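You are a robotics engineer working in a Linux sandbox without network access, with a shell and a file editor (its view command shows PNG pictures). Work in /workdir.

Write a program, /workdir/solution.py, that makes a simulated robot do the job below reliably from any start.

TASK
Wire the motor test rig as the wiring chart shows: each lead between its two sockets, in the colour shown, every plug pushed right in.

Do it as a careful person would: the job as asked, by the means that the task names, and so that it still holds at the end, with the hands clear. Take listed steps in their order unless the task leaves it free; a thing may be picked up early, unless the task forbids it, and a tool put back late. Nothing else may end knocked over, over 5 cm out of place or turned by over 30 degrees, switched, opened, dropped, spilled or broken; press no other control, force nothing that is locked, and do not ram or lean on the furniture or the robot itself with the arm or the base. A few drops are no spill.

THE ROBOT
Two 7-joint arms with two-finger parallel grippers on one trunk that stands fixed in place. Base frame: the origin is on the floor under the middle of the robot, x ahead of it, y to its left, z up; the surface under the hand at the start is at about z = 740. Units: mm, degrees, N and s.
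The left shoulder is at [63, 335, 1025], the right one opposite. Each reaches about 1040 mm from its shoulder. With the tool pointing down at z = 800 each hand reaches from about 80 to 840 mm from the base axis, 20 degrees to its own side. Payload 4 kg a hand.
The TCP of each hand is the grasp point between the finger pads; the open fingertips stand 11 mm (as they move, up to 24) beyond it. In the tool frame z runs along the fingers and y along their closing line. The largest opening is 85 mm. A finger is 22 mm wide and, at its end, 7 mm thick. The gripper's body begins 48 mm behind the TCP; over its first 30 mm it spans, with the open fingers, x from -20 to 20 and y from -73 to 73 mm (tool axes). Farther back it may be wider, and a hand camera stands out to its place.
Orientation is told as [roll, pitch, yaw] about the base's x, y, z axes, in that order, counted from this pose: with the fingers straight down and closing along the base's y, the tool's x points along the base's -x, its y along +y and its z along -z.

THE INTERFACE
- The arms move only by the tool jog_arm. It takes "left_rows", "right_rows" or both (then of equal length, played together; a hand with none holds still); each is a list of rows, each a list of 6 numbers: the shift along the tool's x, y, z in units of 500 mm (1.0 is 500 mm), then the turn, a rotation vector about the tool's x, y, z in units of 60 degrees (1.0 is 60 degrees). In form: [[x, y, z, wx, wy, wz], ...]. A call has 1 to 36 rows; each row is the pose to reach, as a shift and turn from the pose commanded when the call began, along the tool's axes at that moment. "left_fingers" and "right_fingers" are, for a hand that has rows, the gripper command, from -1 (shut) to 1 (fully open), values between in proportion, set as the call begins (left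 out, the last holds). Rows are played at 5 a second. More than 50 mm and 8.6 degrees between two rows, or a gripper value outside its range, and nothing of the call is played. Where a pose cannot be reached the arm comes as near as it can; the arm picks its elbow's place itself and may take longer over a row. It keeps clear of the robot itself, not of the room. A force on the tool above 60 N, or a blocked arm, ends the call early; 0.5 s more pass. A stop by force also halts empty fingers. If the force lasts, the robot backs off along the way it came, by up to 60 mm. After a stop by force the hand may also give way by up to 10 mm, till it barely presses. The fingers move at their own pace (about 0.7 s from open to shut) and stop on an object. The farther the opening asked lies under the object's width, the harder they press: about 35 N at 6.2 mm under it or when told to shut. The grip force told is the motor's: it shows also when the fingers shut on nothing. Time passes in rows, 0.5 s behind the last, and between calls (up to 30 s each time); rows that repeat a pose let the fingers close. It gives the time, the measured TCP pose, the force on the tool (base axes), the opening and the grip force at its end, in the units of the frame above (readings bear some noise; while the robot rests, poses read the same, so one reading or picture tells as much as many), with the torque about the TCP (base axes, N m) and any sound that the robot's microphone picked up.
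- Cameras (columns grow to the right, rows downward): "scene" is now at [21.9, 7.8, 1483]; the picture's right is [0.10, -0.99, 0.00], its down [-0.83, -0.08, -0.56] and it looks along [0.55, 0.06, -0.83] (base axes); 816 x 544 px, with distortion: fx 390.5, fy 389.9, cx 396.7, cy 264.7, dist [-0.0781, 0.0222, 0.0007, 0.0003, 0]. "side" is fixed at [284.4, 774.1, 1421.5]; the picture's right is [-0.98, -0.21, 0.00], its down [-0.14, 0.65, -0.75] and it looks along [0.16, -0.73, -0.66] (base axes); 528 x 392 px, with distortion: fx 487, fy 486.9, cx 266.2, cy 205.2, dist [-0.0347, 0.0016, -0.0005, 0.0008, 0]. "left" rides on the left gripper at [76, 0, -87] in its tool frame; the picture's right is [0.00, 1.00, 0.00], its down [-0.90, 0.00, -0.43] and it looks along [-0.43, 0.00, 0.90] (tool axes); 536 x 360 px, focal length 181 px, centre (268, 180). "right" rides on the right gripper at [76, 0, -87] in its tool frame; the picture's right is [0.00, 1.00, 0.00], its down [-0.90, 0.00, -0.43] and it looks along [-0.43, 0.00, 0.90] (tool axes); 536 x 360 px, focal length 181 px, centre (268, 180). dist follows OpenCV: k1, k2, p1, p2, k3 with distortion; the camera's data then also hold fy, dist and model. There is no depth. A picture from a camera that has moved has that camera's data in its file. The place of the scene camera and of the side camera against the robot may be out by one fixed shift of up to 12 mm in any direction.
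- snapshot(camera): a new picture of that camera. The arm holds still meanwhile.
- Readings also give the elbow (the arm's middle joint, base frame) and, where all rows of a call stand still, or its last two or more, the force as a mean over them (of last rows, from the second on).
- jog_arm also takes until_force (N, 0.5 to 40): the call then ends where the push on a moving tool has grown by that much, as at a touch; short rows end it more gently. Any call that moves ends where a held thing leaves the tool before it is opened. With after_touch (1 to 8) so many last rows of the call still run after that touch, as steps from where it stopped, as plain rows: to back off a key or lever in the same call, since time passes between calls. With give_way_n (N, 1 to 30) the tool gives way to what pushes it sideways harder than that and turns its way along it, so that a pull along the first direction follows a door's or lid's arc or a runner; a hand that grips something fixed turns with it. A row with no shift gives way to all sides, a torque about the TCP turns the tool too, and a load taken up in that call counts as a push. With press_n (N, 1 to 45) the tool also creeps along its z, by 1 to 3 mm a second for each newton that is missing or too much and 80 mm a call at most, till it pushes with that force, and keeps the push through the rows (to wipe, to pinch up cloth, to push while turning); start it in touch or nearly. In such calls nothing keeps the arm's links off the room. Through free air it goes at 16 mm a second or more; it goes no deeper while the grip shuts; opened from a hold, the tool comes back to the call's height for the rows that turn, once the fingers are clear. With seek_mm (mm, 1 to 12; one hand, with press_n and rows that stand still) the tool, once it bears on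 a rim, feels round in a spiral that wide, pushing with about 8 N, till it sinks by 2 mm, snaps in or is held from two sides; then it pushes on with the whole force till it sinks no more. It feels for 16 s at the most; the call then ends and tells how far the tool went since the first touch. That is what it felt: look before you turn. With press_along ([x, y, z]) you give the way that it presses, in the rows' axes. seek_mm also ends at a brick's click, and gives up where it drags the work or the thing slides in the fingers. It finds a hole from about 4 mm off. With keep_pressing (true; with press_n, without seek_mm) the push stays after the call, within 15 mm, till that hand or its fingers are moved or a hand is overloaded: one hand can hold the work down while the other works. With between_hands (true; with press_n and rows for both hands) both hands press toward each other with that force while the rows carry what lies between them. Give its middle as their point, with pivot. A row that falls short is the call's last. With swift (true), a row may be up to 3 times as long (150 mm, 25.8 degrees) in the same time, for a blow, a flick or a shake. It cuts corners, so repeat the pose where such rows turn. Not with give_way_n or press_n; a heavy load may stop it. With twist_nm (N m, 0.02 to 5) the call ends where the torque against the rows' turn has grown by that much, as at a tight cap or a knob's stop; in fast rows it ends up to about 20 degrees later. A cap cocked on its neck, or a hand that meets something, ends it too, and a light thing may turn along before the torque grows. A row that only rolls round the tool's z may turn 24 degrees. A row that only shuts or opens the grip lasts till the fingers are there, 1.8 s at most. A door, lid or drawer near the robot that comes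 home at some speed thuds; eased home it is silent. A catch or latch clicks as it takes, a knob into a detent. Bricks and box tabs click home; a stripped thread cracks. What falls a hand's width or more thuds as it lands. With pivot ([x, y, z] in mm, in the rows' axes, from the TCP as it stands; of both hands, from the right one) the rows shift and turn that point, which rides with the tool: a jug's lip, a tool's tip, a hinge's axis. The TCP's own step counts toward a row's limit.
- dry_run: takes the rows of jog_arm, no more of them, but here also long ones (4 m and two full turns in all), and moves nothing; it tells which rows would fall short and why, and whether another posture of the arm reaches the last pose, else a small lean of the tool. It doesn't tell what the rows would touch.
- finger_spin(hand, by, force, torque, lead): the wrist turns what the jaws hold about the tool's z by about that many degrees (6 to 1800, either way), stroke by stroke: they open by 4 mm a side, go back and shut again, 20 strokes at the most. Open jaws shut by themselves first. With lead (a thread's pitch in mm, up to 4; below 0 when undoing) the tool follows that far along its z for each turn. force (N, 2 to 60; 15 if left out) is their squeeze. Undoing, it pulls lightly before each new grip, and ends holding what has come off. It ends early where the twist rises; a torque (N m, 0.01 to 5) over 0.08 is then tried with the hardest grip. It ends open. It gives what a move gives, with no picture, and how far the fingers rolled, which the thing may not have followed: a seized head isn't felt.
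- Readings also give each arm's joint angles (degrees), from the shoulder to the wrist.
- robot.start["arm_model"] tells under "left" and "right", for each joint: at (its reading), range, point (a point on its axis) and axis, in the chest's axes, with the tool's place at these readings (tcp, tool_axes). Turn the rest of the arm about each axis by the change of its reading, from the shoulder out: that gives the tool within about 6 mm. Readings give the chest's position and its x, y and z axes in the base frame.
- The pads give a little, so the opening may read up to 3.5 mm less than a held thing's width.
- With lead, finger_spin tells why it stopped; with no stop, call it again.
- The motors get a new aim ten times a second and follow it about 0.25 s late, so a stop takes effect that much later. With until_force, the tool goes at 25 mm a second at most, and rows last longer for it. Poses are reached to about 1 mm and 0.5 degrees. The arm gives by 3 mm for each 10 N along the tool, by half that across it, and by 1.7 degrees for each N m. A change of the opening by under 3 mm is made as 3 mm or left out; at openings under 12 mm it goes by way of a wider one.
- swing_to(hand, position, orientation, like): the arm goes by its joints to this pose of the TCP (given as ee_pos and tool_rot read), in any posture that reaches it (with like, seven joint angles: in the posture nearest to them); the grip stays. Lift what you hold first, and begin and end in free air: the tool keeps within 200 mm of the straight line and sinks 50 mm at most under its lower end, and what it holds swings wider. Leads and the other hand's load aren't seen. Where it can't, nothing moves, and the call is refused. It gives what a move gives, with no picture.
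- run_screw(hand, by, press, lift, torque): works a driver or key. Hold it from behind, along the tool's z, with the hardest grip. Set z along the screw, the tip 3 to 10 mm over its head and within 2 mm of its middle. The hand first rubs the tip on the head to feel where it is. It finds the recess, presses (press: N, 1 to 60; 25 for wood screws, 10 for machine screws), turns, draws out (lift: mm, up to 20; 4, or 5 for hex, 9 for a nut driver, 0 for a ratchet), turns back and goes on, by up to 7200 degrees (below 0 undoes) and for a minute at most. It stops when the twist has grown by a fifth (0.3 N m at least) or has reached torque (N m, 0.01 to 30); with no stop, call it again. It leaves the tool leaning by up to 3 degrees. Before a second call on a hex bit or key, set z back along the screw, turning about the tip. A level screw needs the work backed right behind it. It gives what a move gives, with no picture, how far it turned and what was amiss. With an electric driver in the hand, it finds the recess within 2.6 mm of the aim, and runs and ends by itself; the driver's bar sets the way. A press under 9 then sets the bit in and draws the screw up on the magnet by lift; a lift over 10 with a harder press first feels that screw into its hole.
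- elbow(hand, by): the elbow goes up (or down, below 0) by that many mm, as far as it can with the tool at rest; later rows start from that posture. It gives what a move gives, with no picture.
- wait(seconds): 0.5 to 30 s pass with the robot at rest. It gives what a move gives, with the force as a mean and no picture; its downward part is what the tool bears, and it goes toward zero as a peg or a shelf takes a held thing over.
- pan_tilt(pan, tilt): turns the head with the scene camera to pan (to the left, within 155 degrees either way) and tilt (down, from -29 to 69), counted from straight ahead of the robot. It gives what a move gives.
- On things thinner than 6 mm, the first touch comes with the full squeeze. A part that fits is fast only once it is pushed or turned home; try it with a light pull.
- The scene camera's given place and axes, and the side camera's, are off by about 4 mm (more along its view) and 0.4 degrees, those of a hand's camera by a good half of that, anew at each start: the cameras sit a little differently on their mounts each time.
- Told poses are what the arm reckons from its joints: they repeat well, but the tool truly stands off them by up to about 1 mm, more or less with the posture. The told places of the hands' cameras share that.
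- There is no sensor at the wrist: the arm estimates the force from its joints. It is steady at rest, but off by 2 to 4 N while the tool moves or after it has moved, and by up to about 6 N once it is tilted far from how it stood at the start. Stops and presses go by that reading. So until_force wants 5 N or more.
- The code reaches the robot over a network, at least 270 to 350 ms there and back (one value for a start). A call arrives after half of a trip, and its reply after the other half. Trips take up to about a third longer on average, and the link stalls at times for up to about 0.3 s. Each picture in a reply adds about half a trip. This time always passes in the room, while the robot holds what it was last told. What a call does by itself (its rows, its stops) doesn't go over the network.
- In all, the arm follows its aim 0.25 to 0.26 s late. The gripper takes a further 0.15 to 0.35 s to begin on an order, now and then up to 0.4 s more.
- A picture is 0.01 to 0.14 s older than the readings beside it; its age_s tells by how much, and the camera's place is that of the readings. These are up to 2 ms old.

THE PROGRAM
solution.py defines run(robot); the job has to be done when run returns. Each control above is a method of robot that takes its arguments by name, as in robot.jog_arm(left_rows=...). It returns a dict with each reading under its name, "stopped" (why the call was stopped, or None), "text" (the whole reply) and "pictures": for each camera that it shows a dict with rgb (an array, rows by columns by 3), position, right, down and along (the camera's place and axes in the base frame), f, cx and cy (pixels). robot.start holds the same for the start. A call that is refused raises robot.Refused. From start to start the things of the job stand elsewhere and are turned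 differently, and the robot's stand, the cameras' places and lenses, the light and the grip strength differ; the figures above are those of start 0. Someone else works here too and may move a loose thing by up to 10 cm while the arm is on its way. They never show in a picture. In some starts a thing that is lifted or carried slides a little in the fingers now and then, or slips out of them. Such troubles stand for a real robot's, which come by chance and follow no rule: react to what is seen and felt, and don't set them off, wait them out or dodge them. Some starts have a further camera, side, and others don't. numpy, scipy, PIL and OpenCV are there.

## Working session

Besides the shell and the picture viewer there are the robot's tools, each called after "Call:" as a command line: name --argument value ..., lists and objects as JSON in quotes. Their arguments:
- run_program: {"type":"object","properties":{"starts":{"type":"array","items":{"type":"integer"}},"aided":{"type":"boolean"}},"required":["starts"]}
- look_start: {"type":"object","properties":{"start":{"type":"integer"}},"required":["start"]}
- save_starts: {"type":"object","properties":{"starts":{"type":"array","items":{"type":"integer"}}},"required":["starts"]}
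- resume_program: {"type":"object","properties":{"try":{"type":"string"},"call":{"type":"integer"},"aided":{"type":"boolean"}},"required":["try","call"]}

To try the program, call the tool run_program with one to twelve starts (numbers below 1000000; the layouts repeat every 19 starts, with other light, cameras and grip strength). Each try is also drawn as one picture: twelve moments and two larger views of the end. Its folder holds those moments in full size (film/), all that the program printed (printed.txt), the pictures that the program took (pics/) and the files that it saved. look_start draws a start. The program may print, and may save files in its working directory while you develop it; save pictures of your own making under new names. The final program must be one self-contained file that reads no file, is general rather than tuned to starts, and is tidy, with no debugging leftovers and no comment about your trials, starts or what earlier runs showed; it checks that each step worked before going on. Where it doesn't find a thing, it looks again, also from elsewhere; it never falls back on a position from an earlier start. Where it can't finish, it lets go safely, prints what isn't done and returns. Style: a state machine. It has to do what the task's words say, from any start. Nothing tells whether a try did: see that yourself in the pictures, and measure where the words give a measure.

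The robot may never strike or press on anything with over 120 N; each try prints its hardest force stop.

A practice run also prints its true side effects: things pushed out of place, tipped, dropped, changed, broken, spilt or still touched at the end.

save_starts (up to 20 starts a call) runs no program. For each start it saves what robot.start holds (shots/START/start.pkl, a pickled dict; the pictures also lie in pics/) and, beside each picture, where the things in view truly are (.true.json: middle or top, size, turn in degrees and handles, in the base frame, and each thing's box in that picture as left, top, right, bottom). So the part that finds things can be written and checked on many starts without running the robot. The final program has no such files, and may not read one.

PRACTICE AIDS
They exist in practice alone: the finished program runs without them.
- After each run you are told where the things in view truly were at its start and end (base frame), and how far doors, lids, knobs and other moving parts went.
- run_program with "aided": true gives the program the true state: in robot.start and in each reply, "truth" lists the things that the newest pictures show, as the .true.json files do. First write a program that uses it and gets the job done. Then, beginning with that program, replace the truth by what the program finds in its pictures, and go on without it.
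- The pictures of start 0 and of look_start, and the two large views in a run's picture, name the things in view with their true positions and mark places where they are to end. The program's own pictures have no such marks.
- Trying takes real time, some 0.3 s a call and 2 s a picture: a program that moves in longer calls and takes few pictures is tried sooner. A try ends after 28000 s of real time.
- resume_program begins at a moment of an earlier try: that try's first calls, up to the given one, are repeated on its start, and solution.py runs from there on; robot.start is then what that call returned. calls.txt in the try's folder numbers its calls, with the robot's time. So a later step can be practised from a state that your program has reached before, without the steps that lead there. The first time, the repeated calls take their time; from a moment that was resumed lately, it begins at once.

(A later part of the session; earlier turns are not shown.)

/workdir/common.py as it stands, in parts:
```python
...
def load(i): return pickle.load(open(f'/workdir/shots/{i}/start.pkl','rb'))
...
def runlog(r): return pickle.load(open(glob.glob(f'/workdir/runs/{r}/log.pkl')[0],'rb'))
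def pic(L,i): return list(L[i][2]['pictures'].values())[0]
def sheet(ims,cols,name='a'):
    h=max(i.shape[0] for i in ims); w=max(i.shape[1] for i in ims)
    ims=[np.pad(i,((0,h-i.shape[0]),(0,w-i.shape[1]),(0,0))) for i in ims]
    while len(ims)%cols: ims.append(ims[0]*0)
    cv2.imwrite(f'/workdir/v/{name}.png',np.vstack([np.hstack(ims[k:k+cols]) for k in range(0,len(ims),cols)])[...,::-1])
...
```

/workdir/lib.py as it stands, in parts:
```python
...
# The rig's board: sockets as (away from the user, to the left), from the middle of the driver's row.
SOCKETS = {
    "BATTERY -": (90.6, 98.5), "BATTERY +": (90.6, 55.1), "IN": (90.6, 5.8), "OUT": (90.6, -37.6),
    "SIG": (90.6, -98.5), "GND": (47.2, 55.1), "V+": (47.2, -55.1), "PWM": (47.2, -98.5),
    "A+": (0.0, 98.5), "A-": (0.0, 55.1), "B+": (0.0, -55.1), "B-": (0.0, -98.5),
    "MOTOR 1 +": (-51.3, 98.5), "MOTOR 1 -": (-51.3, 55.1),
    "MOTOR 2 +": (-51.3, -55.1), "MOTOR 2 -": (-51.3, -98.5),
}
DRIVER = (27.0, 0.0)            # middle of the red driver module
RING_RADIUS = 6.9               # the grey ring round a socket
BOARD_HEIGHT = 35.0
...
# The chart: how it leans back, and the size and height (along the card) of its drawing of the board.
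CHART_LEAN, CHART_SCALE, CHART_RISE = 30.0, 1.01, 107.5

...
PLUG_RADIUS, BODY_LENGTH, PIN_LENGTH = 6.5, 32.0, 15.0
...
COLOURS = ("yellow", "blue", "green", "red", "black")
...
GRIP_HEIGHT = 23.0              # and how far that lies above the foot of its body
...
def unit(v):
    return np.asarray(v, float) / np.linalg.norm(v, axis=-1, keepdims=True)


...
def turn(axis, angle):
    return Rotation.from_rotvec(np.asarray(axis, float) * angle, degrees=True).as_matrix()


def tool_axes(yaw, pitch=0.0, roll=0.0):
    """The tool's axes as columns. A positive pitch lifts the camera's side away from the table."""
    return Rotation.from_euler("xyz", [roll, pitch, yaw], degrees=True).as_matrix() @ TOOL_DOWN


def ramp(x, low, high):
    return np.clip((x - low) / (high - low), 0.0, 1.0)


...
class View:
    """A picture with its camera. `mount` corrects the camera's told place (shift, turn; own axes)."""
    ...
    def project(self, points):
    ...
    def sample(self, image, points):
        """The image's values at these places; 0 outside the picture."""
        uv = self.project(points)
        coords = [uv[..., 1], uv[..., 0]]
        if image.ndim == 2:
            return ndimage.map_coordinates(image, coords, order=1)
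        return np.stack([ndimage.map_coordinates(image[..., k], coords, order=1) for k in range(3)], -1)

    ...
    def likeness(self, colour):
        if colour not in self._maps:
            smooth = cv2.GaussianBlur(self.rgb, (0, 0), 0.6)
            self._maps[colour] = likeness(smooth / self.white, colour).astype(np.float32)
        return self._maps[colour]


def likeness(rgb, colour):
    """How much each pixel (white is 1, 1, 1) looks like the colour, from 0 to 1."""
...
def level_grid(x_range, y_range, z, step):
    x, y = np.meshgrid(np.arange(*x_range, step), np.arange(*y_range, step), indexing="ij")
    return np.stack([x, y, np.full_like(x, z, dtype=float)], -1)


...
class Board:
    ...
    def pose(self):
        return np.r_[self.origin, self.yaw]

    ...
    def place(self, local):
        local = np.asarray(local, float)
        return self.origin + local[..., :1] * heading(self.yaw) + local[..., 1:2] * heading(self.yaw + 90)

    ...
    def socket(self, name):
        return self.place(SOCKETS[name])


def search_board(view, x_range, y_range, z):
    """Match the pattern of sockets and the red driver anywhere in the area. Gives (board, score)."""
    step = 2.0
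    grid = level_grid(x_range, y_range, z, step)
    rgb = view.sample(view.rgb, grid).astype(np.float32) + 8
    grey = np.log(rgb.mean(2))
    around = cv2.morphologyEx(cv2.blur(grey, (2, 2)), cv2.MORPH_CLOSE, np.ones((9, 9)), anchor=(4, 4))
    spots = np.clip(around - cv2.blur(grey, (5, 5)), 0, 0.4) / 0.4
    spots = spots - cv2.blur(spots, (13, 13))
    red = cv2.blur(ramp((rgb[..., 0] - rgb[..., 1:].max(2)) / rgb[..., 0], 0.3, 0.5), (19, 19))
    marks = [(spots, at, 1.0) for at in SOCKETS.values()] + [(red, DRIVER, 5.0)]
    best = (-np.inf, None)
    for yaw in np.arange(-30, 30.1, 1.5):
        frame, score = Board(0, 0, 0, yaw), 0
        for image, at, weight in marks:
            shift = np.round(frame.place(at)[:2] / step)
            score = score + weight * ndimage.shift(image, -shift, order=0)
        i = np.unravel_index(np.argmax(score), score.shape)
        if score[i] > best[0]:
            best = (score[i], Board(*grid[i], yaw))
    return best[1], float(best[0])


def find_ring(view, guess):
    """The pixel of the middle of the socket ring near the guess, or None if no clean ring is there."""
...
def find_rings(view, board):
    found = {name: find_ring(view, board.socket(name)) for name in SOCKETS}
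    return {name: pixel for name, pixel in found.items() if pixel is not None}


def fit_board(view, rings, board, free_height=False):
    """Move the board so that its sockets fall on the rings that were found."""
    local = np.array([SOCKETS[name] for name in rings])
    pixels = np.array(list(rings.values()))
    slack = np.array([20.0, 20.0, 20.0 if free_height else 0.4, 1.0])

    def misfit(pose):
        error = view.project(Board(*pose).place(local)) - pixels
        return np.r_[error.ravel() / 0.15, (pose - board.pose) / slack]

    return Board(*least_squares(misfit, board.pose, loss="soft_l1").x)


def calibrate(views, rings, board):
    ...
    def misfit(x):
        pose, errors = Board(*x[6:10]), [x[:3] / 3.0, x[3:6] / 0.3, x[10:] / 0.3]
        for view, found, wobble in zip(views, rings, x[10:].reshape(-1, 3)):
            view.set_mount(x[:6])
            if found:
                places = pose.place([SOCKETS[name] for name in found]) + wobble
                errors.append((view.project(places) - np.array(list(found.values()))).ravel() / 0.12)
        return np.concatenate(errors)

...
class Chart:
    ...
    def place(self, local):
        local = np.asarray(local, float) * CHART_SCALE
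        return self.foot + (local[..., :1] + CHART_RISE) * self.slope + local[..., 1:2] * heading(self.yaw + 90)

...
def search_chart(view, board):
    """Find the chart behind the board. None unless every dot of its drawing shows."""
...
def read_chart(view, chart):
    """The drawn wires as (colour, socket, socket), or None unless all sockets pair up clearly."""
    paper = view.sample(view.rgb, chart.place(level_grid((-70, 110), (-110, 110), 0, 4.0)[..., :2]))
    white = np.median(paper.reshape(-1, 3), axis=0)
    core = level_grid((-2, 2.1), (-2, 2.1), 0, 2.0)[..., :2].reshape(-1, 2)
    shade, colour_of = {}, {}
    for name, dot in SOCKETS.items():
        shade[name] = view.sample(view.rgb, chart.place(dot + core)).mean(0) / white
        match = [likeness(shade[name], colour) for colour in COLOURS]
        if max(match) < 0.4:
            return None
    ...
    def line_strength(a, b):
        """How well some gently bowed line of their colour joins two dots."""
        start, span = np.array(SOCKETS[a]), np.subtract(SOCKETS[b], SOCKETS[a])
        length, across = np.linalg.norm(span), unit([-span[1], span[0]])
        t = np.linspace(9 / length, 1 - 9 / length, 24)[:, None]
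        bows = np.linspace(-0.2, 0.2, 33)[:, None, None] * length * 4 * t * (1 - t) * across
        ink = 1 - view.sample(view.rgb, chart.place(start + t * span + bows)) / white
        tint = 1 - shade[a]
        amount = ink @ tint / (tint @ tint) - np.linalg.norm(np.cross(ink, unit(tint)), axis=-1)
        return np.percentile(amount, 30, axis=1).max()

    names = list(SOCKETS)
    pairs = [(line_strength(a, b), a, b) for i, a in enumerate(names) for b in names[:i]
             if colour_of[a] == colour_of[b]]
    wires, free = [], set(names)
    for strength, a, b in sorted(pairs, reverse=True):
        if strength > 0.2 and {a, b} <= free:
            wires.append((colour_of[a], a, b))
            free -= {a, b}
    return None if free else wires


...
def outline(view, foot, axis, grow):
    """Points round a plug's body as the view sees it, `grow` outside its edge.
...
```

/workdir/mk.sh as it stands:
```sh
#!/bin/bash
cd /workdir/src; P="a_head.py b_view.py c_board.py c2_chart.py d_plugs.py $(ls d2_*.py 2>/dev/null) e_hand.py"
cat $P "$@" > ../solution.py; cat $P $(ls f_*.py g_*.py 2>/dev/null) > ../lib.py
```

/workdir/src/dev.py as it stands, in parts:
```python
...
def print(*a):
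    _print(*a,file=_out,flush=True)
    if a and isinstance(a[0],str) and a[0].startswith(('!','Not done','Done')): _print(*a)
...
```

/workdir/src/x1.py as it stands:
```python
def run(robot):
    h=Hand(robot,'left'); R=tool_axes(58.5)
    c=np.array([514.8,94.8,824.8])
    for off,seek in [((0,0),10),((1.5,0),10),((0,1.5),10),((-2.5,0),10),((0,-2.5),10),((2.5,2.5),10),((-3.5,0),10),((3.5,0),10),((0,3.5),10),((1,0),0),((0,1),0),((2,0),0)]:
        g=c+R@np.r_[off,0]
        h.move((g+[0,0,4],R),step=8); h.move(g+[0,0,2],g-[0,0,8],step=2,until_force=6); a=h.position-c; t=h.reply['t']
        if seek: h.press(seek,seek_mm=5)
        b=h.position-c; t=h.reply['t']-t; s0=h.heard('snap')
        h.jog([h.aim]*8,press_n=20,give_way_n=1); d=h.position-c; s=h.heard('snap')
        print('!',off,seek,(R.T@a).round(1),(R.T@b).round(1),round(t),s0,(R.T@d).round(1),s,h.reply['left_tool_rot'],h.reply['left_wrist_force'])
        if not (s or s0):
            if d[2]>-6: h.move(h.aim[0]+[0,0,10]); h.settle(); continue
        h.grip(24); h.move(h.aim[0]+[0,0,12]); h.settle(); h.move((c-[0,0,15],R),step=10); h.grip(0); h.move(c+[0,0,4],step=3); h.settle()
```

View /workdir/v/a.png

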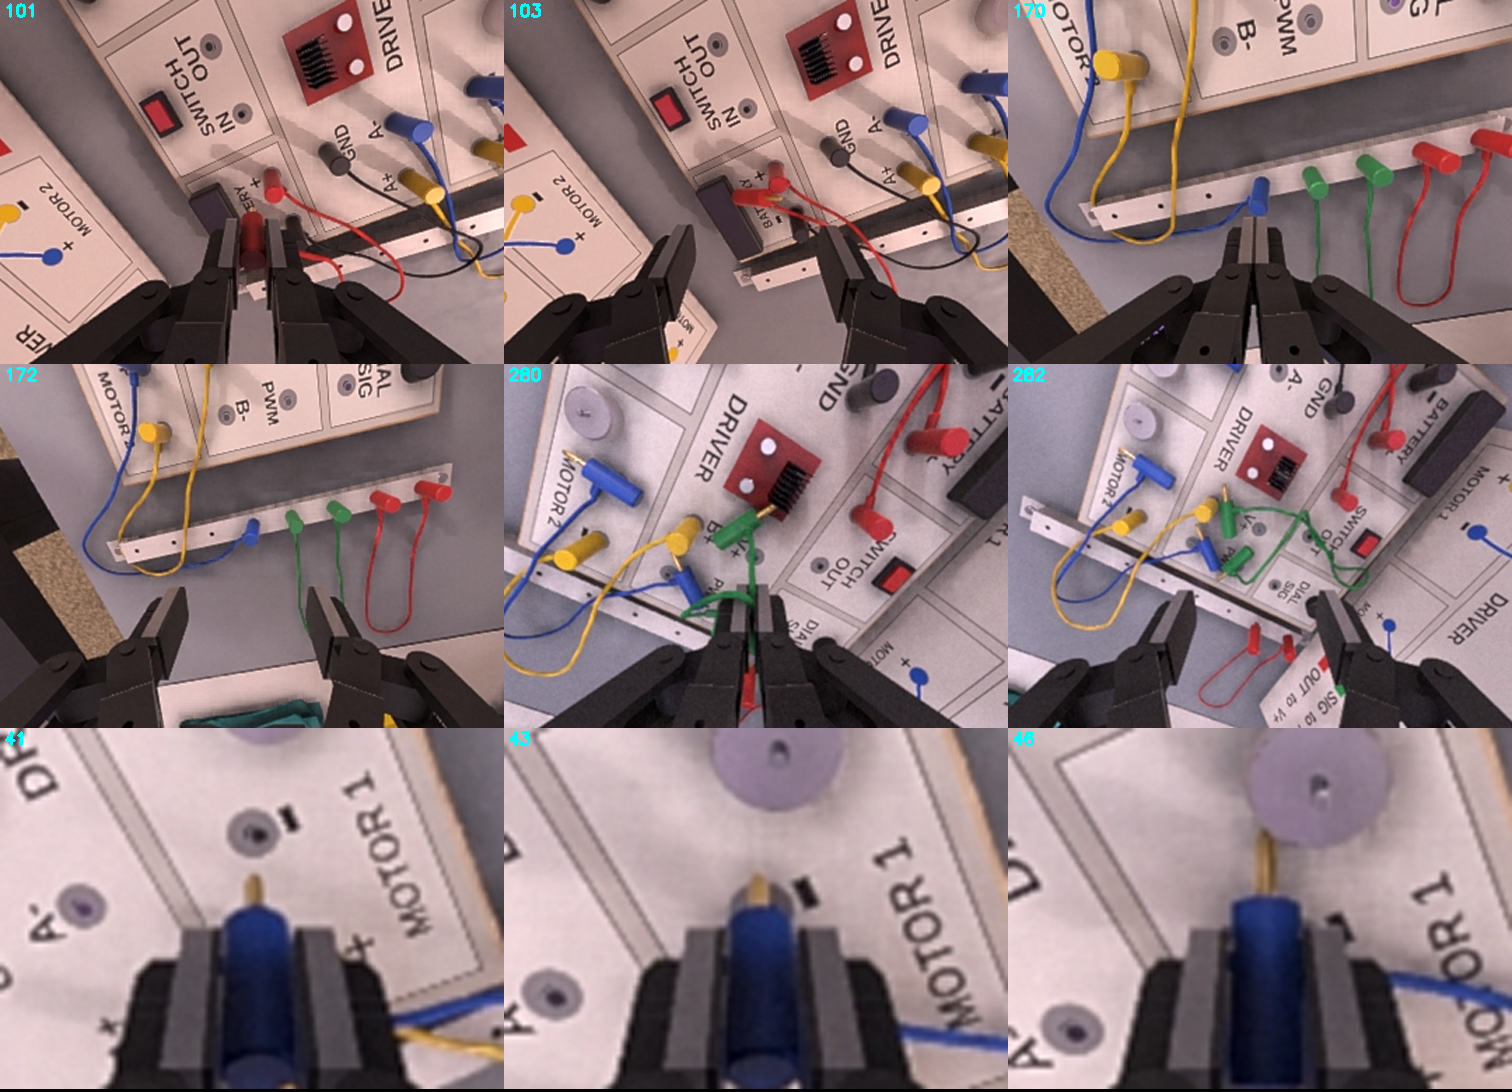

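```bash
cd /workdir && python3 -c "
from common import *
import os
np.set_printoptions(suppress=True,precision=0,linewidth=200)
for r in ['006_start3','006_start8','006_start2','006_start7']:
    L=runlog(r)
    for h in ('left','right'):
        I=[i for i,l in enumerate(L) if l[0]=='jog_arm' and h+'_rows' in l[1]]
        for i in [0]+[I[k] for k in (1,4,12,40,len(I)*3//4,-4)]:
            print(r[4:],h[0],i,np.array(L[i][2][h+'_joint angles']),np.array(L[i][2][h+'_elbow']),np.array(L[i][2][h+'_ee_pos']))
" | awk 'NR<=14 || NR%2==1' ; grep -h -o "out of reach.*" runs/006*/printed.txt | cut -c50-100 | sort | uniq -c; python3 - <<'EOF'
from common import *
from lib import *
import lib,inspect
src=inspect.getsource(lib.read_chart).replace('    wires, free =','    print([(round(s,2),a,b) for s,a,b in sorted(pairs,reverse=True)[:12]])\n    wires, free =')
exec(src,lib.__dict__)
L=runlog('006_start13'); v=View(pic(L,3)); b,s=search_board(v,(200,950),(-500,500),775); ch=search_chart(v,b); print(lib.read_chart(v,ch))
EOF
```

```text
start3 l 0 [132. -46.  79.  93.  45.  96. 128.] [ 267.  542. 1324.] [ 457.  294. 1049.]
start3 l 4 [157. -51. 117.  83.  46.  74.  47.] [ 362.  443. 1295.] [580. 232. 905.]
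start3 l 10 [175. -78.  90.  56.  66. 104.  67.] [ 470.  352. 1118.] [581.  95. 860.]
start3 l 22 [160. -76.  92.  99.  76.  86.  43.] [ 446.  457. 1134.] [508. 148. 810.]
start3 l 59 [168. -71.  94.  81.  71.  89.  54.] [ 450.  399. 1169.] [563. 107. 860.]
start3 l 81 [168. -77.  98.  66.  76.  88.  69.] [ 462.  406. 1123.] [652. 156. 809.]
start3 l 100 [175. -76.  90.  54.  79.  97.  63.] [ 467.  351. 1129.] [668. 110. 869.]
start3 r 0 [ 17.  24. -23.  79.   9.  79. 140.] [ 221. -286. 1411.] [ 452.  -82. 1041.]
start3 r 107 [19. 42. -5. 73.  4. 66. 66.] [ 326. -246. 1340.] [ 585. -125.  903.]
start3 r 113 [ 28.  67. -10.  32.   5. 101.  76.] [ 404. -151. 1189.] [560. -10. 854.]
start3 r 125 [ 25.  46. -11.  84.  10.  51.  80.] [ 337. -208. 1318.] [519. -53. 809.]
start3 r 162 [ 22.  48. -15.  70.  13.  64.  81.] [ 350. -220. 1309.] [570. -48. 860.]
start3 r 187 [ 10.  59. -22.  52.  20.  72. 117.] [ 415. -275. 1243.] [ 678. -130.  838.]
start3 r 209 [ 26.  68. -16.  35.  15.  78.  83.] [ 413. -163. 1182.] [660.  17. 809.]
start8 l 0 [116. -39.  74.  94.  37.  96. 139.] [ 182.  558. 1357.] [ 415.  351. 1086.]
start8 l 10 [174. -60. 126.  69.  39.  90.  65.] [ 423.  352. 1236.] [528. 166. 855.]
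start8 l 59 [160. -49. 117. 100.  49.  64.  62.] [ 360.  425. 1304.] [501. 180. 859.]
start8 l 106 [170. -63. 120.  79.  55.  70.  65.] [ 429.  376. 1223.] [593. 129. 809.]
start8 r 111 [35. 38.  7. 80. -5. 63. 63.] [ 274. -185. 1357.] [519. -50. 904.]
start8 r 129 [41. 44. -2. 88.  1. 49. 76.] [ 285. -142. 1326.] [447.  24. 808.]
start8 r 196 [30. 55. -8. 55.  7. 71. 82.] [ 359. -162. 1269.] [591.  21. 857.]
start2 l 0 [ 10.  23. -31.  81.  12.  79. 138.] [ 222.  308. 1413.] [ 449.   98. 1046.]
start2 l 10 [ 30.  68. -18.  31.  10. 102.  70.] [ 399.  139. 1184.] [537. -29. 856.]
start2 l 64 [ 29.  54. -22.  69.  19.  61.  70.] [ 359.  173. 1276.] [521. -47. 815.]
start2 l 185 [ 34.  64. -18.  48.  32.  60. 120.] [ 375.  124. 1213.] [ 657. -102.  812.]
start2 r 191 [-18.  45. -45.  79.  33.  69.  60.] [ 339. -430. 1324.] [ 590. -277.  903.]
start2 r 209 [-11.  48. -45.  99.  44.  52.  66.] [ 362. -397. 1310.] [ 515. -202.  809.]
start2 r 301 [ -8.  67. -42.  43.  39.  80. 125.] [ 442. -390. 1191.] [ 728. -279.  826.]
start7 l 0 [-40.  26. -70.  88.  25.  83. 150.] [ 192.  455. 1404.] [ 458.  293. 1060.]
start7 l 10 [ 15.  70. -38.  31.  31. 104.  76.] [ 444.  237. 1170.] [604.  97. 854.]
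start7 l 61 [ -9.  54. -35.  83.  35.  54.  64.] [ 392.  387. 1277.] [595. 229. 786.]
start7 l 126 [ 12.  66. -38.  49.  38.  72. 123.] [ 436.  257. 1199.] [678.  60. 805.]
start7 r 131 [ 12.  47. -21.  65.  16.  71.  58.] [ 359. -273. 1315.] [ 609. -113.  903.]
start7 r 150 [ 18.  50. -26.  80.  24.  56.  70.] [ 366. -235. 1298.] [532. -35. 813.]
start7 r 271 [ 11.  70. -26.  30.  24.  83. 122.] [ 447. -262. 1174.] [ 730. -131.  827.]
      1 ow 1 (row 1: joint 1 at its end
      1 ow 12 (row 12: joint 1 at its e
      1 ow 5 (row 5: joint 1 at its end
[(np.float64(0.53), 'PWM', 'SIG'), (np.float64(0.52), 'MOTOR 2 +', 'B-'), (np.float64(0.48), 'GND', 'BATTERY -'), (np.float64(0.47), 'V+', 'OUT'), (np.float64(0.43), 'IN', 'BATTERY +'), (np.float64(0.42), 'MOTOR 1 -', 'A-'), (np.float64(0.39), 'MOTOR 2 -', 'B+'), (np.float64(0.11), 'MOTOR 1 +', 'A+'), (np.float64(0.01), 'MOTOR 2 +', 'A-'), (np.float64(0.01), 'MOTOR 1 -', 'B-'), (np.float64(-0.0), 'B-', 'A-'), (np.float64(-0.01), 'V+', 'BATTERY +')]
None
```

```bash
cd /workdir && python3 - <<'EOF'
import re
s=open('src/a_head.py').read()
a=s.index('SOCKETS = {'); b=s.index('DRIVER =')
s=s[:a]+'''SOCKETS = {
    "BATTERY -": (92, 100), "BATTERY +": (92, 56), "IN": (92, 6), "OUT": (92, -38), "SIG": (92, -100),
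    "GND": (48, 56), "V+": (48, -56), "PWM": (48, -100),
    "A+": (0, 100), "A-": (0, 56), "B+": (0, -56), "B-": (0, -100),
    "MOTOR 1 +": (-52, 100), "MOTOR 1 -": (-52, 56), "MOTOR 2 +": (-52, -56), "MOTOR 2 -": (-52, -100),
}
# The grey rings round them belong to a print that is a little smaller than the board.
RINGS = {name: 0.985 * np.array(at) + (0.3, 0.0) for name, at in SOCKETS.items()}
'''+s[b:]
s=s.replace("RING_RADIUS = 6.9               # the grey ring round a socket","RING_RADIUS = 6.9")
s=s.replace("30.0, 1.01, 107.5","30.0, 0.995, 107.5")
open('src/a_head.py','w').write(s)
s=open('src/c_board.py').read()
s=s.replace("for at in SOCKETS.values()]","for at in RINGS.values()]")
s=s.replace("find_ring(view, board.socket(name)) for name in SOCKETS}","find_ring(view, board.place(at)) for name, at in RINGS.items()}")
s=s.replace("np.array([SOCKETS[name] for name in rings])","np.array([RINGS[name] for name in rings])")
s=s.replace("pose.place([SOCKETS[name] for name in found])","pose.place([RINGS[name] for name in found])")
open('src/c_board.py','w').write(s)
s=open('src/c2_chart.py').read()
a=s.index('    paper = view.sample(view.rgb, chart.place(level_grid((-70'); b=s.index('        match =')
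s=s[:a]+'''    corner = np.array([-100.0, -140.0])
    card = view.sample(view.rgb, chart.place(corner + level_grid((0, 240), (0, 280), 0, 1.0)[..., :2]))
    card = card / cv2.blur(cv2.morphologyEx(cv2.blur(card, (3, 3)), cv2.MORPH_CLOSE, np.ones((25, 25))), (15, 15))

    def print_at(local):
        coords = np.moveaxis(local - corner, -1, 0)
        return np.stack([ndimage.map_coordinates(card[..., k], coords, order=1) for k in range(3)], -1)

    core = level_grid((-2, 2.1), (-2, 2.1), 0, 2.0)[..., :2].reshape(-1, 2)
    shade, colour_of = {}, {}
    for name, dot in SOCKETS.items():
        shade[name] = print_at(dot + core).mean(0)
'''+s[b:]
s=s.replace("ink = 1 - view.sample(view.rgb, chart.place(start + t * span + bows)) / white","ink = 1 - print_at(start + t * span + bows)")
open('src/c2_chart.py','w').write(s)
EOF
cat > src/d2_held.py <<'EOF'
class Hold:
    """How a plug sits between the pads, in the tool's frame: the foot of its body, and its lean about y."""

    def __init__(self, x, z, lean):
        self.foot, self.lean = np.array([x, 0.0, z]), float(lean)
        self.axis = -turn((0, 1, 0), lean)[:, 2]
        self.tip = self.foot - PIN_LENGTH * self.axis

    def slid(self, across, along, lean):
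        """The hold after a turn about the middle of the pads and a shift."""
        axis = Hold(0, 0, self.lean + lean).axis
        foot = self.foot + GRIP_HEIGHT * (self.axis - axis) - along * axis + across * np.cross((0, 1, 0), -axis)
        return Hold(foot[0], foot[2], self.lean + lean)


def body_ends(view, pose, hold):
    """The picture rows at which the held plug's body begins and ends, a little off its middle line."""
    rim = np.sqrt(PLUG_RADIUS ** 2 - 3.5 ** 2) * np.cross((0, 1, 0), hold.axis)
    corners = np.array([hold.foot + length * hold.axis + edge for length in (0, BODY_LENGTH) for edge in (rim, -rim)])
    rows = view.project(pose[0] + corners @ pose[1].T)[:, 1]
    return np.array([rows.min(), rows.max()])


def see_body_ends(view, colour, pose, hold):
    """Those rows as the picture shows them; NaN for an end that doesn't stand out."""
    middle = pose[0] + pose[1] @ (hold.foot + BODY_LENGTH / 2 * hold.axis)
    columns = view.project(middle + np.outer([-3.5, 3.5], pose[1][:, 1]))[:, 0]
    expected = body_ends(view, pose, hold)
    rows = np.arange(expected[0] - 30, expected[1] + 24, 0.25)
    rgb = np.array([[ndimage.map_coordinates(view.rgb[..., k], [rows, np.full_like(rows, u + du)], order=1)
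                     for k in range(3)] for u in columns for du in (-0.7, 0.0, 0.7)])
    rgb = rgb.reshape(2, 3, 3, -1).mean(1).transpose(0, 2, 1) / view.white
    match = (ramp(rgb.max(2), 0.36, 0.22) if colour == "black" else likeness(rgb, colour)).min(0)
    total = np.r_[0, np.cumsum(match - 0.5)]
    gain = np.triu(total[None] - total[:, None])
    ends = []
    for k, inward in zip(np.unravel_index(np.argmax(gain), gain.shape), (1, -1)):
        if gain.max() < 25 or not 16 <= k < len(rows) - 16:
            ends.append(np.nan)
            continue
        across = rgb.mean(0)[k - inward * np.arange(-12, 13)]
        step = across[-4:].mean(0) - across[:4].mean(0)
        share = np.clip((across[-4:].mean(0) - across) @ step / (step @ step + 1e-9), 0, 1)
        ends.append(rows[k] - inward * 0.25 * (share.sum() - 12.5) if np.linalg.norm(step) > 0.12 else np.nan)
    return np.array(ends)


def measure_hold(view, colour, pose, hold, depth=None):
    """The hold as the picture shows it. `depth`, if felt, is how far the tip lies below the TCP."""
    ends = see_body_ends(view, colour, pose, hold)
    seen = np.isfinite(ends)

    def misfit(change, slack):
        new = hold.slid(*change)
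        felt = 0.0 if depth is None else (pose[1][2] @ new.tip + depth) / 0.7
        return np.r_[(body_ends(view, pose, new) - ends)[seen] / 0.45, felt, change / slack]

    still, slid = (least_squares(misfit, np.zeros(3), args=(np.array(slack),))
                   for slack in ((1.2, 0.5, 1.0), (1.5, 4.0, 15.0)))
    return hold.slid(*(still.x if still.cost < slid.cost + 4 else slid.x))


EOF
./mk.sh x1.py dev.py; cat > t5.py <<'EOF'
import sys,re,glob
from common import *
from lib import *
np.set_printoptions(suppress=True,precision=1,linewidth=200)
def arr(s): return np.array(s.strip('[]').split(),float)
res={c:[] for c in COLOURS}
for r in sorted(glob.glob('runs/006*')):
    r=r[5:]
    if '13' in r: continue
    L=runlog(r); txt=open(f'runs/{r}/printed.txt').read()
    M=dict(zip(('left','right'),re.findall(r'mount (\[.*?\]) .*\n(\[.*\])',txt)))
    for blk in txt.split('===== ')[1:]:
        h,k,col=blk.split()[:3]
        ids=[int(x) for x in re.findall(r'#(\d+) snapshot',blk)]
        tip=re.search(r'tip (\[.*?\])',blk); pl=re.search(r'plan .* (\S+)\n',blk)
        if not tip or 'LOST' in blk or abs(arr(tip.group(1))[2]-51)>1.6: continue
        tip=arr(tip.group(1)); lean=-float(pl.group(1)); hd=Hold(0,0,lean); f=tip+15*hd.axis; hd=Hold(f[0],f[2],lean)
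        i=ids[1]; rep=L[i-1][2]; ro,pi,ya=rep[h+'_tool_rot']; pose=(np.array(rep[h+'_ee_pos']),tool_axes(ya,pi,ro))
        v=View(pic(L,i),arr(M[h][0]),arr(M[h][1]))
        e=see_body_ends(v,col,pose,hd)-body_ends(v,pose,hd); n=measure_hold(v,col,pose,hd)
        res[col].append(np.r_[e,(n.tip-hd.tip)[[0,2]],n.lean-lean])
        if np.isnan(e).any() or abs(n.lean-lean)>3:
            c=[(np.linalg.norm(np.array(t['centre'])-(pose[0]+28*pose[1][:,2])),t['tilt']) for t in L[i][2]['truth'] if 'tilt' in t]
            print(r,i,col,res[col][-1],min(c)[1] if c and min(c)[0]<12 else '?')
for c in res: a=np.array(res[c]); print(c,len(a),np.nanmedian(a,0),np.nanpercentile(a,84,0)-np.nanmedian(a,0))
for r in sorted(glob.glob('runs/006*')):
    L=runlog(r[5:]); v=View(pic(L,3)); b,s=search_board(v,(200,950),(-500,500),775); ch=search_chart(v,b); w=read_chart(v,ch); print(w and hash(frozenset(w))%1000,end=' ')
EOF
python3 t5.py
```

```text
006_start10 17 yellow [nan nan  0.  0.  0.] 0
006_start10 161 red [  1.   -7.9  -9.5   7.3 -15.7] 0
006_start10 184 yellow [ 3.4 -1.9 -6.5  0.3 -9.8] 0
006_start11 17 yellow [-0.4  nan  0.4  0.   0.1] 3
006_start11 75 black [  0.9  14.9  15.7 -14.8  29.7] 1
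006_start11 99 red [-0. nan  0.  0.  0.] 1
006_start11 111 red [  0.5  -9.7  -9.4   7.9 -15.3] 1
006_start11 134 yellow [ 1.4 -1.7 -3.3  0.8 -5.1] 1
006_start11 146 yellow [ 3.6 -0.9 -5.5 -0.4 -8.3] 1
006_start11 205 green [ 1.5 -1.1 -2.9  0.4 -4.4] ?
006_start12 17 yellow [nan nan  0.  0.  0.] 0
006_start12 61 blue [ 2.4 -2.5 -5.4  1.  -8.3] 0
006_start12 139 red [ 4.5  nan -6.3 -1.3 -9.3] 1
006_start12 184 yellow [ 1.4 -1.9 -3.8  1.  -5.8] 0
006_start12 196 yellow [ 1.8 -0.9 -3.4  0.2 -5.2] 0
006_start12 308 red [ 3.7 -0.5 -5.7 -0.7 -8.4] ?
006_start14 17 yellow [ 1.7  nan -1.4 -0.1 -0.3] 0
006_start14 29 yellow [ 1.5  nan -1.3 -0.1 -0.3] 2
006_start14 73 blue [-0.3 -2.7 -1.8  2.  -3.2] 0
006_start14 139 red [ 1.9  nan -1.6 -0.1 -0.3] 0
006_start14 151 red [ 2.8  nan -2.4 -0.2 -0.5] 1
006_start14 186 yellow [ 0.4 -2.  -2.3  1.3 -3.7] 1
006_start14 210 blue [ 1.5 -1.2 -3.2  0.5 -4.9] ?
006_start14 254 green [ 3.2  1.2 -3.7 -1.5 -5.3] ?
006_start14 266 red [ 0.7 -1.7 -2.5  1.1 -3.9] ?
006_start2 17 yellow [ 0. nan -0. -0. -0.] 1
006_start2 204 yellow [  0.8 -11.   -9.6   7.1 -15.1] 0
006_start2 228 blue [ 0.3 -4.3 -3.9  2.9 -6.3] ?
006_start2 240 blue [ 0.9 -1.6 -2.6  0.9 -4.1] ?
006_start2 328 red [ 2.2 -4.  -6.3  2.3 -9.8] ?
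006_start3 17 yellow [nan nan  0.  0.  0.] 1
006_start3 29 yellow [nan nan  0.  0.  0.] 1
006_start3 41 blue [ 1.8 -2.  -4.2  0.9 -6.4] 0
006_start3 53 blue [ 4.3 -0.8 -6.4 -0.7 -9.5] 1
006_start3 65 black [ 4.1 -1.  -6.4 -0.5 -9.5] 1
006_start3 89 red [ 0.9  nan -0.7 -0.1 -0.2] 1
006_start3 120 yellow [ 1.4 -1.1 -3.1  0.5 -4.7] 1
006_start3 132 yellow [ 0.7 -2.3 -3.   1.5 -4.8] 0
006_start3 144 blue [ 0.6 -2.7 -3.1  1.8 -5. ] ?
006_start3 168 green [ 0.7 -2.4 -3.   1.5 -4.8] ?
006_start3 192 red [ 1.7 -1.8 -4.   0.9 -6.1] ?
006_start3 204 red [-0.6 -3.7 -2.2  2.7 -3.8] ?
006_start4 17 yellow [nan nan  0.  0.  0.] 1
006_start4 194 yellow [ 2.6 -2.1 -5.5  0.7 -8.3] 1
006_start4 206 yellow [ 3.9 -0.5 -6.  -0.8 -8.9] 1
006_start4 218 blue [ 1.6 -2.  -4.   1.  -6.2] ?
006_start4 230 blue [ 1.9 -1.4 -4.   0.5 -6. ] ?
006_start4 242 green [ 2.7 -1.4 -5.1  0.3 -7.7] ?
006_start4 254 green [ 2.9 -1.6 -5.7  0.3 -8.6] ?
006_start4 266 red [ 1.4 -2.2 -4.1  1.2 -6.3] ?
006_start4 278 red [ 0.5 -2.1 -2.8  1.7 -4.7] ?
006_start6 17 yellow [ -0.  -12.9 -10.3   8.9 -16.4] 0
006_start6 75 black [-0.1 -2.7 -2.   1.9 -3.4] 0
006_start6 99 red [ 0.3  nan -0.3 -0.  -0.1] 0
006_start6 111 red [ 1.4  nan -1.2 -0.  -0.2] 1
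006_start6 134 yellow [ 1.2 -3.1 -4.5  1.9 -7. ] 0
006_start6 146 yellow [ 2.5  nan -2.1 -0.2 -0.5] 1
006_start6 158 blue [ 2.5 -1.  -4.5  0.1 -6.7] ?
006_start6 202 green [ 2.  -1.7 -4.3  0.6 -6.5] ?
006_start6 236 red [ 2.5 -1.4 -4.8  0.3 -7.2] ?
006_start6 248 red [  6.3   nan  -9.   -1.4 -13.3] ?
006_start7 17 yellow [nan nan  0.  0.  0.] 0
006_start7 41 blue [-5.1 -3.7  5.   2.7  6.4] 15
006_start7 99 red [-0.9  nan  0.7  0.1  0.1] 1
006_start7 144 yellow [ 2.9 -2.1 -5.7  0.6 -8.6] 1
006_start8 17 yellow [nan nan  0.  0.  0.] 1
006_start8 29 yellow [nan nan  0.  0.  0.] 2
006_start8 41 blue [ 2.2 -3.2 -5.6  1.6 -8.6] 1
006_start8 53 blue [ 3.1 -0.1 -4.5 -0.7 -6.6] 0
006_start8 65 black [ 1.1 -1.7 -2.9  0.9 -4.5] 1
006_start8 77 black [ 2.  -1.  -3.7  0.2 -5.5] 0
006_start8 89 red [ 1.9  nan -1.5 -0.1 -0.3] 0
006_start8 101 red [ 0.7  nan -0.6 -0.  -0.1] 0
006_start9 18 yellow [  3.3 -12.4 -12.7   5.9 -20.6] 0
006_start9 30 yellow [  0.5 -13.7 -10.6   8.7 -17.2] 0
006_start9 96 black [ 2.6 -0.6 -4.1 -0.2 -6.1] 0
006_start9 108 black [ nan  0.5 -0.3 -0.1  0. ] 1
006_start9 120 red [ 2.3  nan -1.9 -0.2 -0.4] 0
006_start9 132 red [ 2.1  nan -1.7 -0.1 -0.4] 1
006_start9 155 yellow [ 2.4 -1.7 -4.8  0.5 -7.3] 0
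006_start9 236 green [ 1.5 -2.3 -4.   1.2 -6.2] ?
yellow 34 [ 1.4 -1.9 -2.2  0.2 -2.7] [1.5 1.1 2.2 1.2 2.7]
blue 22 [ 0.9 -1.5 -2.9  0.5 -4.5] [1.4 1.  2.3 1.3 3.8]
green 11 [ 1.5 -1.1 -3.   0.3 -4.8] [1.2 1.7 1.7 0.6 3.5]
red 25 [ 1.4 -2.2 -2.2  0.  -0.9] [1.1 1.  1.7 1.8 0.7]
black 12 [ 1.1 -0.7 -1.4  0.1 -1.5] [1.2 0.7 1.2 0.3 1.4]
799 799 799 799 799 799 799 799 799 799 799 Traceback (most recent call last):
  File "/workdir/t5.py", line 27, in <module>
    L=runlog(r[5:]); v=View(pic(L,3)); b,s=search_board(v,(200,950),(-500,500),775); ch=search_chart(v,b); w=read_chart(v,ch); print(w and hash(frozenset(w))%1000,end=' ')
                            ~~~^^^^^
  File "/workdir/common.py", line 24, in pic
    def pic(L,i): return list(L[i][2]['pictures'].values())[0]
                         ~~~~~~~~~~~~~~~~~~~~~~~~~~~~~~~~~~^^^
IndexError: list index out of range
```

```bash
cd /workdir && cat > held_data.py <<'EOF'
import sys,re,glob
from common import *
from lib import *
def arr(s): return np.array(s.strip('[]').split(),float)
D=[]
for r in sorted(glob.glob('runs/006*')):
    r=r[5:]
    if '13' in r: continue
    L=runlog(r); txt=open(f'runs/{r}/printed.txt').read()
    M=dict(zip(('left','right'),re.findall(r'mount (\[.*?\]) .*\n(\[.*\])',txt)))
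    for blk in txt.split('===== ')[1:]:
        h,k,col=blk.split()[:3]
        ids=[int(x) for x in re.findall(r'#(\d+) snapshot',blk)]
        tip=re.search(r'tip (\[.*?\])',blk); pl=re.search(r'plan .* (\S+)\n',blk)
        if not tip or 'LOST' in blk or abs(arr(tip.group(1))[2]-51)>1.6: continue
        tip=arr(tip.group(1)); lean=-float(pl.group(1)); hd=Hold(0,0,lean); f=tip+15*hd.axis
        for i in ids[1:3]:
            rep=L[i-1][2]; ro,pi,ya=rep[h+'_tool_rot']; pose=(np.array(rep[h+'_ee_pos']),tool_axes(ya,pi,ro))
            c=[(np.linalg.norm(np.array(t['centre'])-(pose[0]+28*pose[1][:,2])),t['tilt']) for t in L[i][2]['truth'] if 'tilt' in t]
            D.append(dict(r=r,i=i,h=h,col=col,pic=pic(L,i),mount=arr(M[h][0]),white=arr(M[h][1]),pose=pose,hold=(f[0],f[2],lean),tilt=min(c)[1] if c and min(c)[0]<12 else -1))
pickle.dump(D,open('held.pkl','wb'))
EOF
python3 held_data.py; cat > t6.py <<'EOF'
from common import *
from lib import *
D=pickle.load(open('held.pkl','rb'))
ims=[]
for r,i in [(10,17),(10,161),(11,75),(11,146),(12,61),(14,151),(3,53),(3,65),(4,242),(6,248),(7,41),(9,30),(8,17),(9,108)]:
    d=[d for d in D if d['r']==f'006_start{r}' and d['i']==i][0]
    v=View(d['pic'],d['mount'],d['white']); hd=Hold(*d['hold']); p,R=d['pose']
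    a=np.clip(v.rgb[165:255,248:288]/d['white'],0,1)**0.6*255; a=cv2.resize(a.astype(np.uint8),None,fx=5.5,fy=5.5,interpolation=cv2.INTER_CUBIC)
    for u in v.project(outline(v,p+R@hd.foot,R@hd.axis,0)): cv2.circle(a,tuple(((u-[248,165]+.5)*5.5).astype(int).tolist()),1,(0,255,255),-1)
    cv2.putText(a,f'{r}/{i}',(4,16),0,.55,(0,255,255),2); ims.append(a)
sheet(ims,7)
EOF
python3 t6.py
```

```text
(no output)
```

View /workdir/v/a.png

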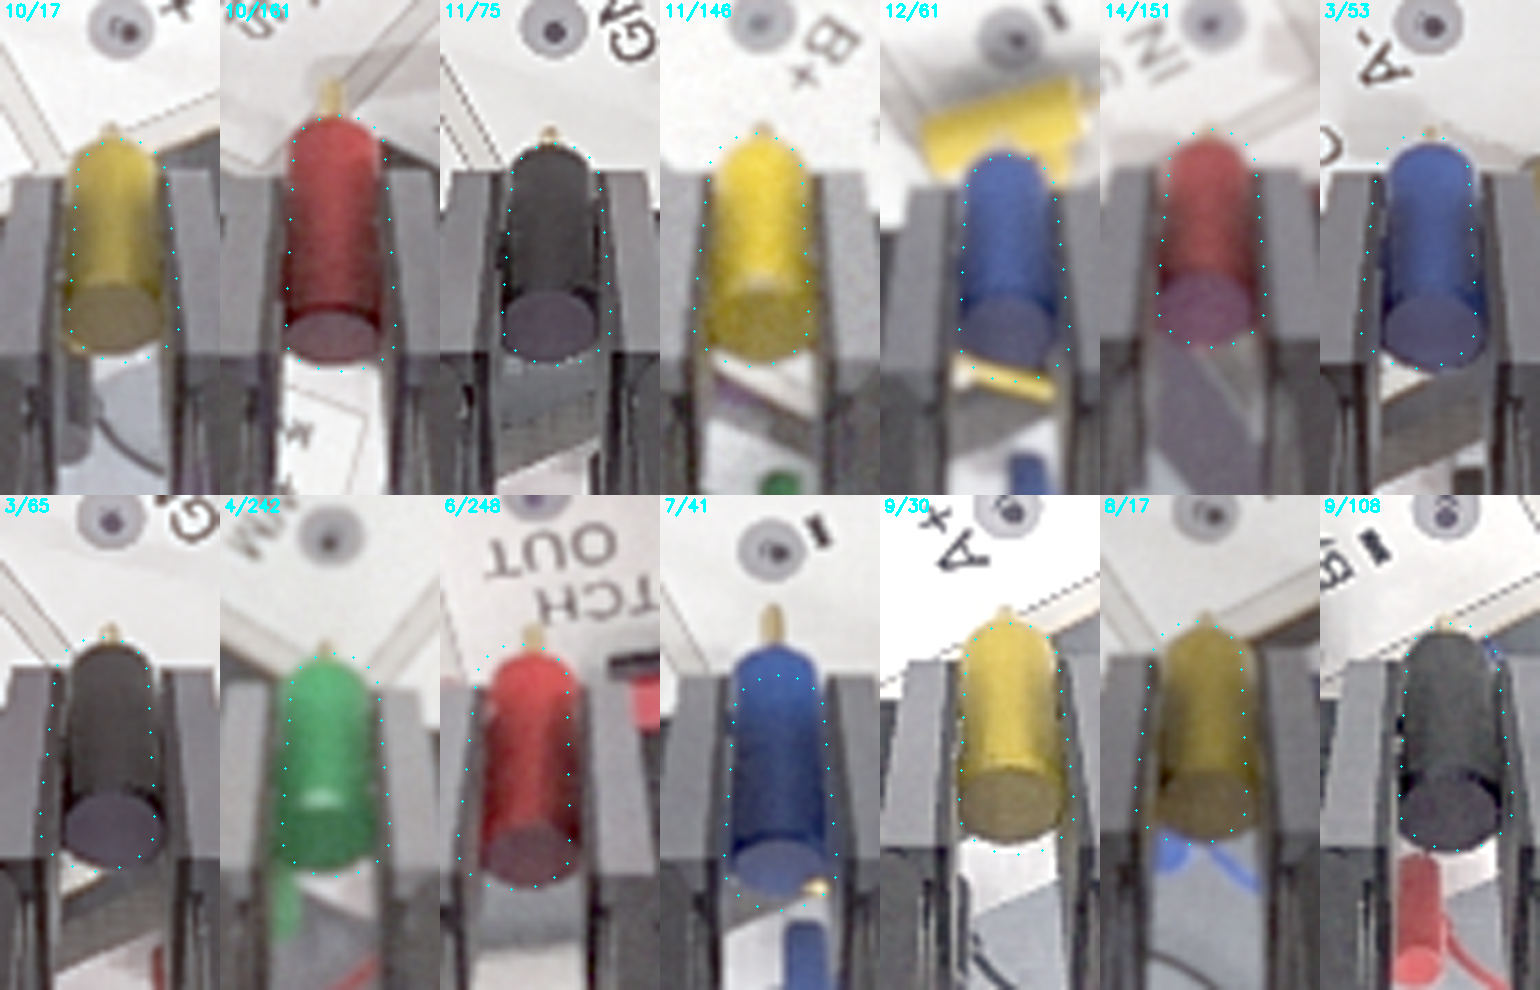

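```bash
cd /workdir && cat > src/d2_held.py <<'EOF'
class Hold:
    """How a plug sits between the pads, in the tool's frame: the foot of its body, and its lean about y."""

    def __init__(self, foot, lean):
        self.foot, self.lean = np.array(foot, float), float(lean)
        self.across, _, along = turn((0, 1, 0), lean).T
        self.axis = -along
        self.tip = self.foot - PIN_LENGTH * self.axis

    def slid(self, across, sideways, along, lean):
        """The hold after a turn about the middle of the pads and a shift."""
        turned = Hold(self.foot, self.lean + lean)
        shift = across * turned.across + [0, sideways, 0] - along * turned.axis
        return Hold(self.foot + GRIP_HEIGHT * (self.axis - turned.axis) + shift, turned.lean)

    def rim(self, view, pose, length, angles):
        """Pixels of the body's rim, this far above its foot; angle 0 is the camera's side."""
        angles = np.radians(angles)[:, None]
        ring = PLUG_RADIUS * (np.cos(angles) * self.across + np.sin(angles) * [0, 1, 0])
        return view.project(pose[0] + (self.foot + length * self.axis + ring) @ pose[1].T)


def see_body_ends(view, colour, pose, hold):
    """How far the held plug's foot and top show from where the hold puts them: (column, two rows), or None."""
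    def at(image, pixels):
        return ndimage.map_coordinates(image, [pixels[..., 1], pixels[..., 0]], order=1, mode="nearest")

    tones = np.sqrt(cv2.GaussianBlur(view.rgb, (0, 0), 0.5) / view.white)
    match = view.likeness(colour)
    columns, rows = np.arange(-4, 4.1, 0.25), np.arange(-26, 26.1, 0.25)
    shifts = np.stack(np.meshgrid(columns, rows, indexing="ij"), -1)[:, :, None]

    def edge(length, angles, full):
        pixels = hold.rim(view, pose, length, angles)
        tangent = unit(hold.rim(view, pose, length, angles + 1) - pixels)
        normal = tangent[:, ::-1] * [1, -1]
        step = [at(tones[..., k], pixels + shifts + normal) - at(tones[..., k], pixels + shifts - normal)
                for k in range(3)]
        strength = np.linalg.norm(step, axis=0)
        return (strength / (strength + full)).mean(-1)

    near = np.linspace(-70, 70, 11)
    inside = hold.rim(view, pose, 0, near[3:-3]) + shifts
    foot = edge(0, near, 0.3) * (0.3 + at(match, inside + [0, 3]).mean(-1) - 0.7 * at(match, inside - [0, 3]).mean(-1))
    top = edge(BODY_LENGTH, near + 180, 0.1) + edge(BODY_LENGTH, near, 0.1)
    top *= 0.2 + 0.5 * at(match, hold.rim(view, pose, BODY_LENGTH - 5, near[3:-3]) + shifts).mean(-1)
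    top -= 0.3 * at(match, hold.rim(view, pose, BODY_LENGTH, near[3:-3] + 180) + shifts + [0, 3]).mean(-1)
    total = foot[:, :, None] + top[:, None, :] - 0.008 * np.abs(rows[:, None] - rows) - 0.004 * np.abs(rows[:, None])
    i, j, k = np.unravel_index(np.argmax(total), total.shape)
    return np.array([columns[i], rows[j], rows[k]]) if foot[i, j] > 0.2 else None


def measure_hold(view, colour, pose, hold, depth=None):
    """The hold as the picture shows it, or None. `depth`, if felt, is how far the tip lies below the TCP."""
    def marks(hold):
        foot = hold.rim(view, pose, 0, np.array([-35.0, 35.0])).mean(0)
        return np.r_[foot, hold.rim(view, pose, BODY_LENGTH, np.array([0.0, 180.0]))[:, 1].mean()]

    def misfit(change, slack):
        new = hold.slid(*change)
        felt = 0.0 if depth is None else (pose[1][2] @ new.tip + depth) / 0.7
        return np.r_[(marks(new) - seen) / 0.6, felt, change / slack]

    shifts = see_body_ends(view, colour, pose, hold)
    if shifts is None:
        return None
    seen = marks(hold) + shifts
    still, slid = (least_squares(misfit, np.zeros(4), args=(np.array(slack),))
                   for slack in ((1.5, 3.0, 0.5, 1.0), (1.5, 3.0, 4.0, 15.0)))
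    return hold.slid(*(still.x if still.cost < slid.cost + 4 else slid.x))


EOF
./mk.sh x1.py dev.py; cat > t5.py <<'EOF'
from common import *
from lib import *
import time
np.set_printoptions(suppress=True,precision=1,linewidth=200)
D=pickle.load(open('held.pkl','rb')); res={c:[] for c in COLOURS}; t=time.time(); out=[]
for d in D:
    v=View(d['pic'],d['mount'],d['white']); x,z,lean=d['hold']; hd=Hold((x,0,z),lean); col=d['col']
    e=see_body_ends(v,col,d['pose'],hd); n=measure_hold(v,col,d['pose'],hd)
    if e is None: print(d['r'],d['i'],col,'None'); continue
    res[col].append(np.r_[e,(n.tip-hd.tip),n.lean-lean])
    if abs(n.lean-lean)>2.5 or abs(n.tip[2]-hd.tip[2])>1.5: out.append((d['r'][9:],d['i'],col,res[col][-1],d['tilt']))
print((time.time()-t)/len(D),len(D),len(out))
for o in out[:25]: print(*o)
for c in res: a=np.array(res[c]); print(c,len(a),np.nanmedian(a,0),np.nanpercentile(a,84,0)-np.nanmedian(a,0))
EOF
python3 t5.py
```

```text
0.1214453257047213 208 12
14 186 yellow [  0.5  -0.5  14.8  14.1   0.5 -10.2  26.9] 1
14 212 blue [ 1.2  0.5 13.5 10.6  1.  -8.6 20.5] -1
2 328 red [ 2.   0.8 -3.2 -3.3  1.5  1.7 -5.4] -1
2 330 red [ 3.2  1.2 -2.  -3.1  2.5  0.8 -4.9] -1
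3 65 black [ 1.2  1.  15.  10.6  1.  -9.2 20.9] 1
3 79 black [ 1.5  0.  15.  12.6  1.2 -9.7 24.3] 1
6 89 black [  0.5   2.8  21.2  15.8   0.3 -15.5  34. ] 0
7 41 blue [-1.5 -5.2  3.8 11.2 -1.2 -2.4 17.4] 15
7 43 blue [-1.5 -6.  -3.8  5.7 -1.2  3.2  7.1] 15
7 89 black [ -0.5   0.8  18.2  17.1  -0.5 -13.8  33.8] 0
8 41 blue [ 1.5  0.  14.2 11.5  1.2 -9.2 22.5] 1
9 110 black [-2.   2.2 16.2  9.3 -1.6 -9.9 19.5] 1
yellow 68 [ 0.2  0.2 -0.5 -0.1  0.2  0.1 -0.4] [1.8 0.8 0.8 0.6 1.4 0.1 0.4]
blue 44 [-0.2  0.2 -0.9 -0.1 -0.2  0.1 -0.6] [2.  0.5 1.3 1.2 1.5 0.1 1.5]
green 22 [-0.2  0.5 -0.2 -0.4 -0.2  0.  -0.7] [2.4 0.5 0.9 0.7 1.8 0.1 0.5]
red 50 [-0.2  0.2 -0.8 -0.1 -0.2  0.1 -0.6] [2.  1.  1.  0.5 1.6 0.1 0.3]
black 24 [-0.2  0.8  0.  -0.2 -0.2  0.  -0.4] [ 1.8  0.6 15.   9.9  1.4  0.1 20.4]
```

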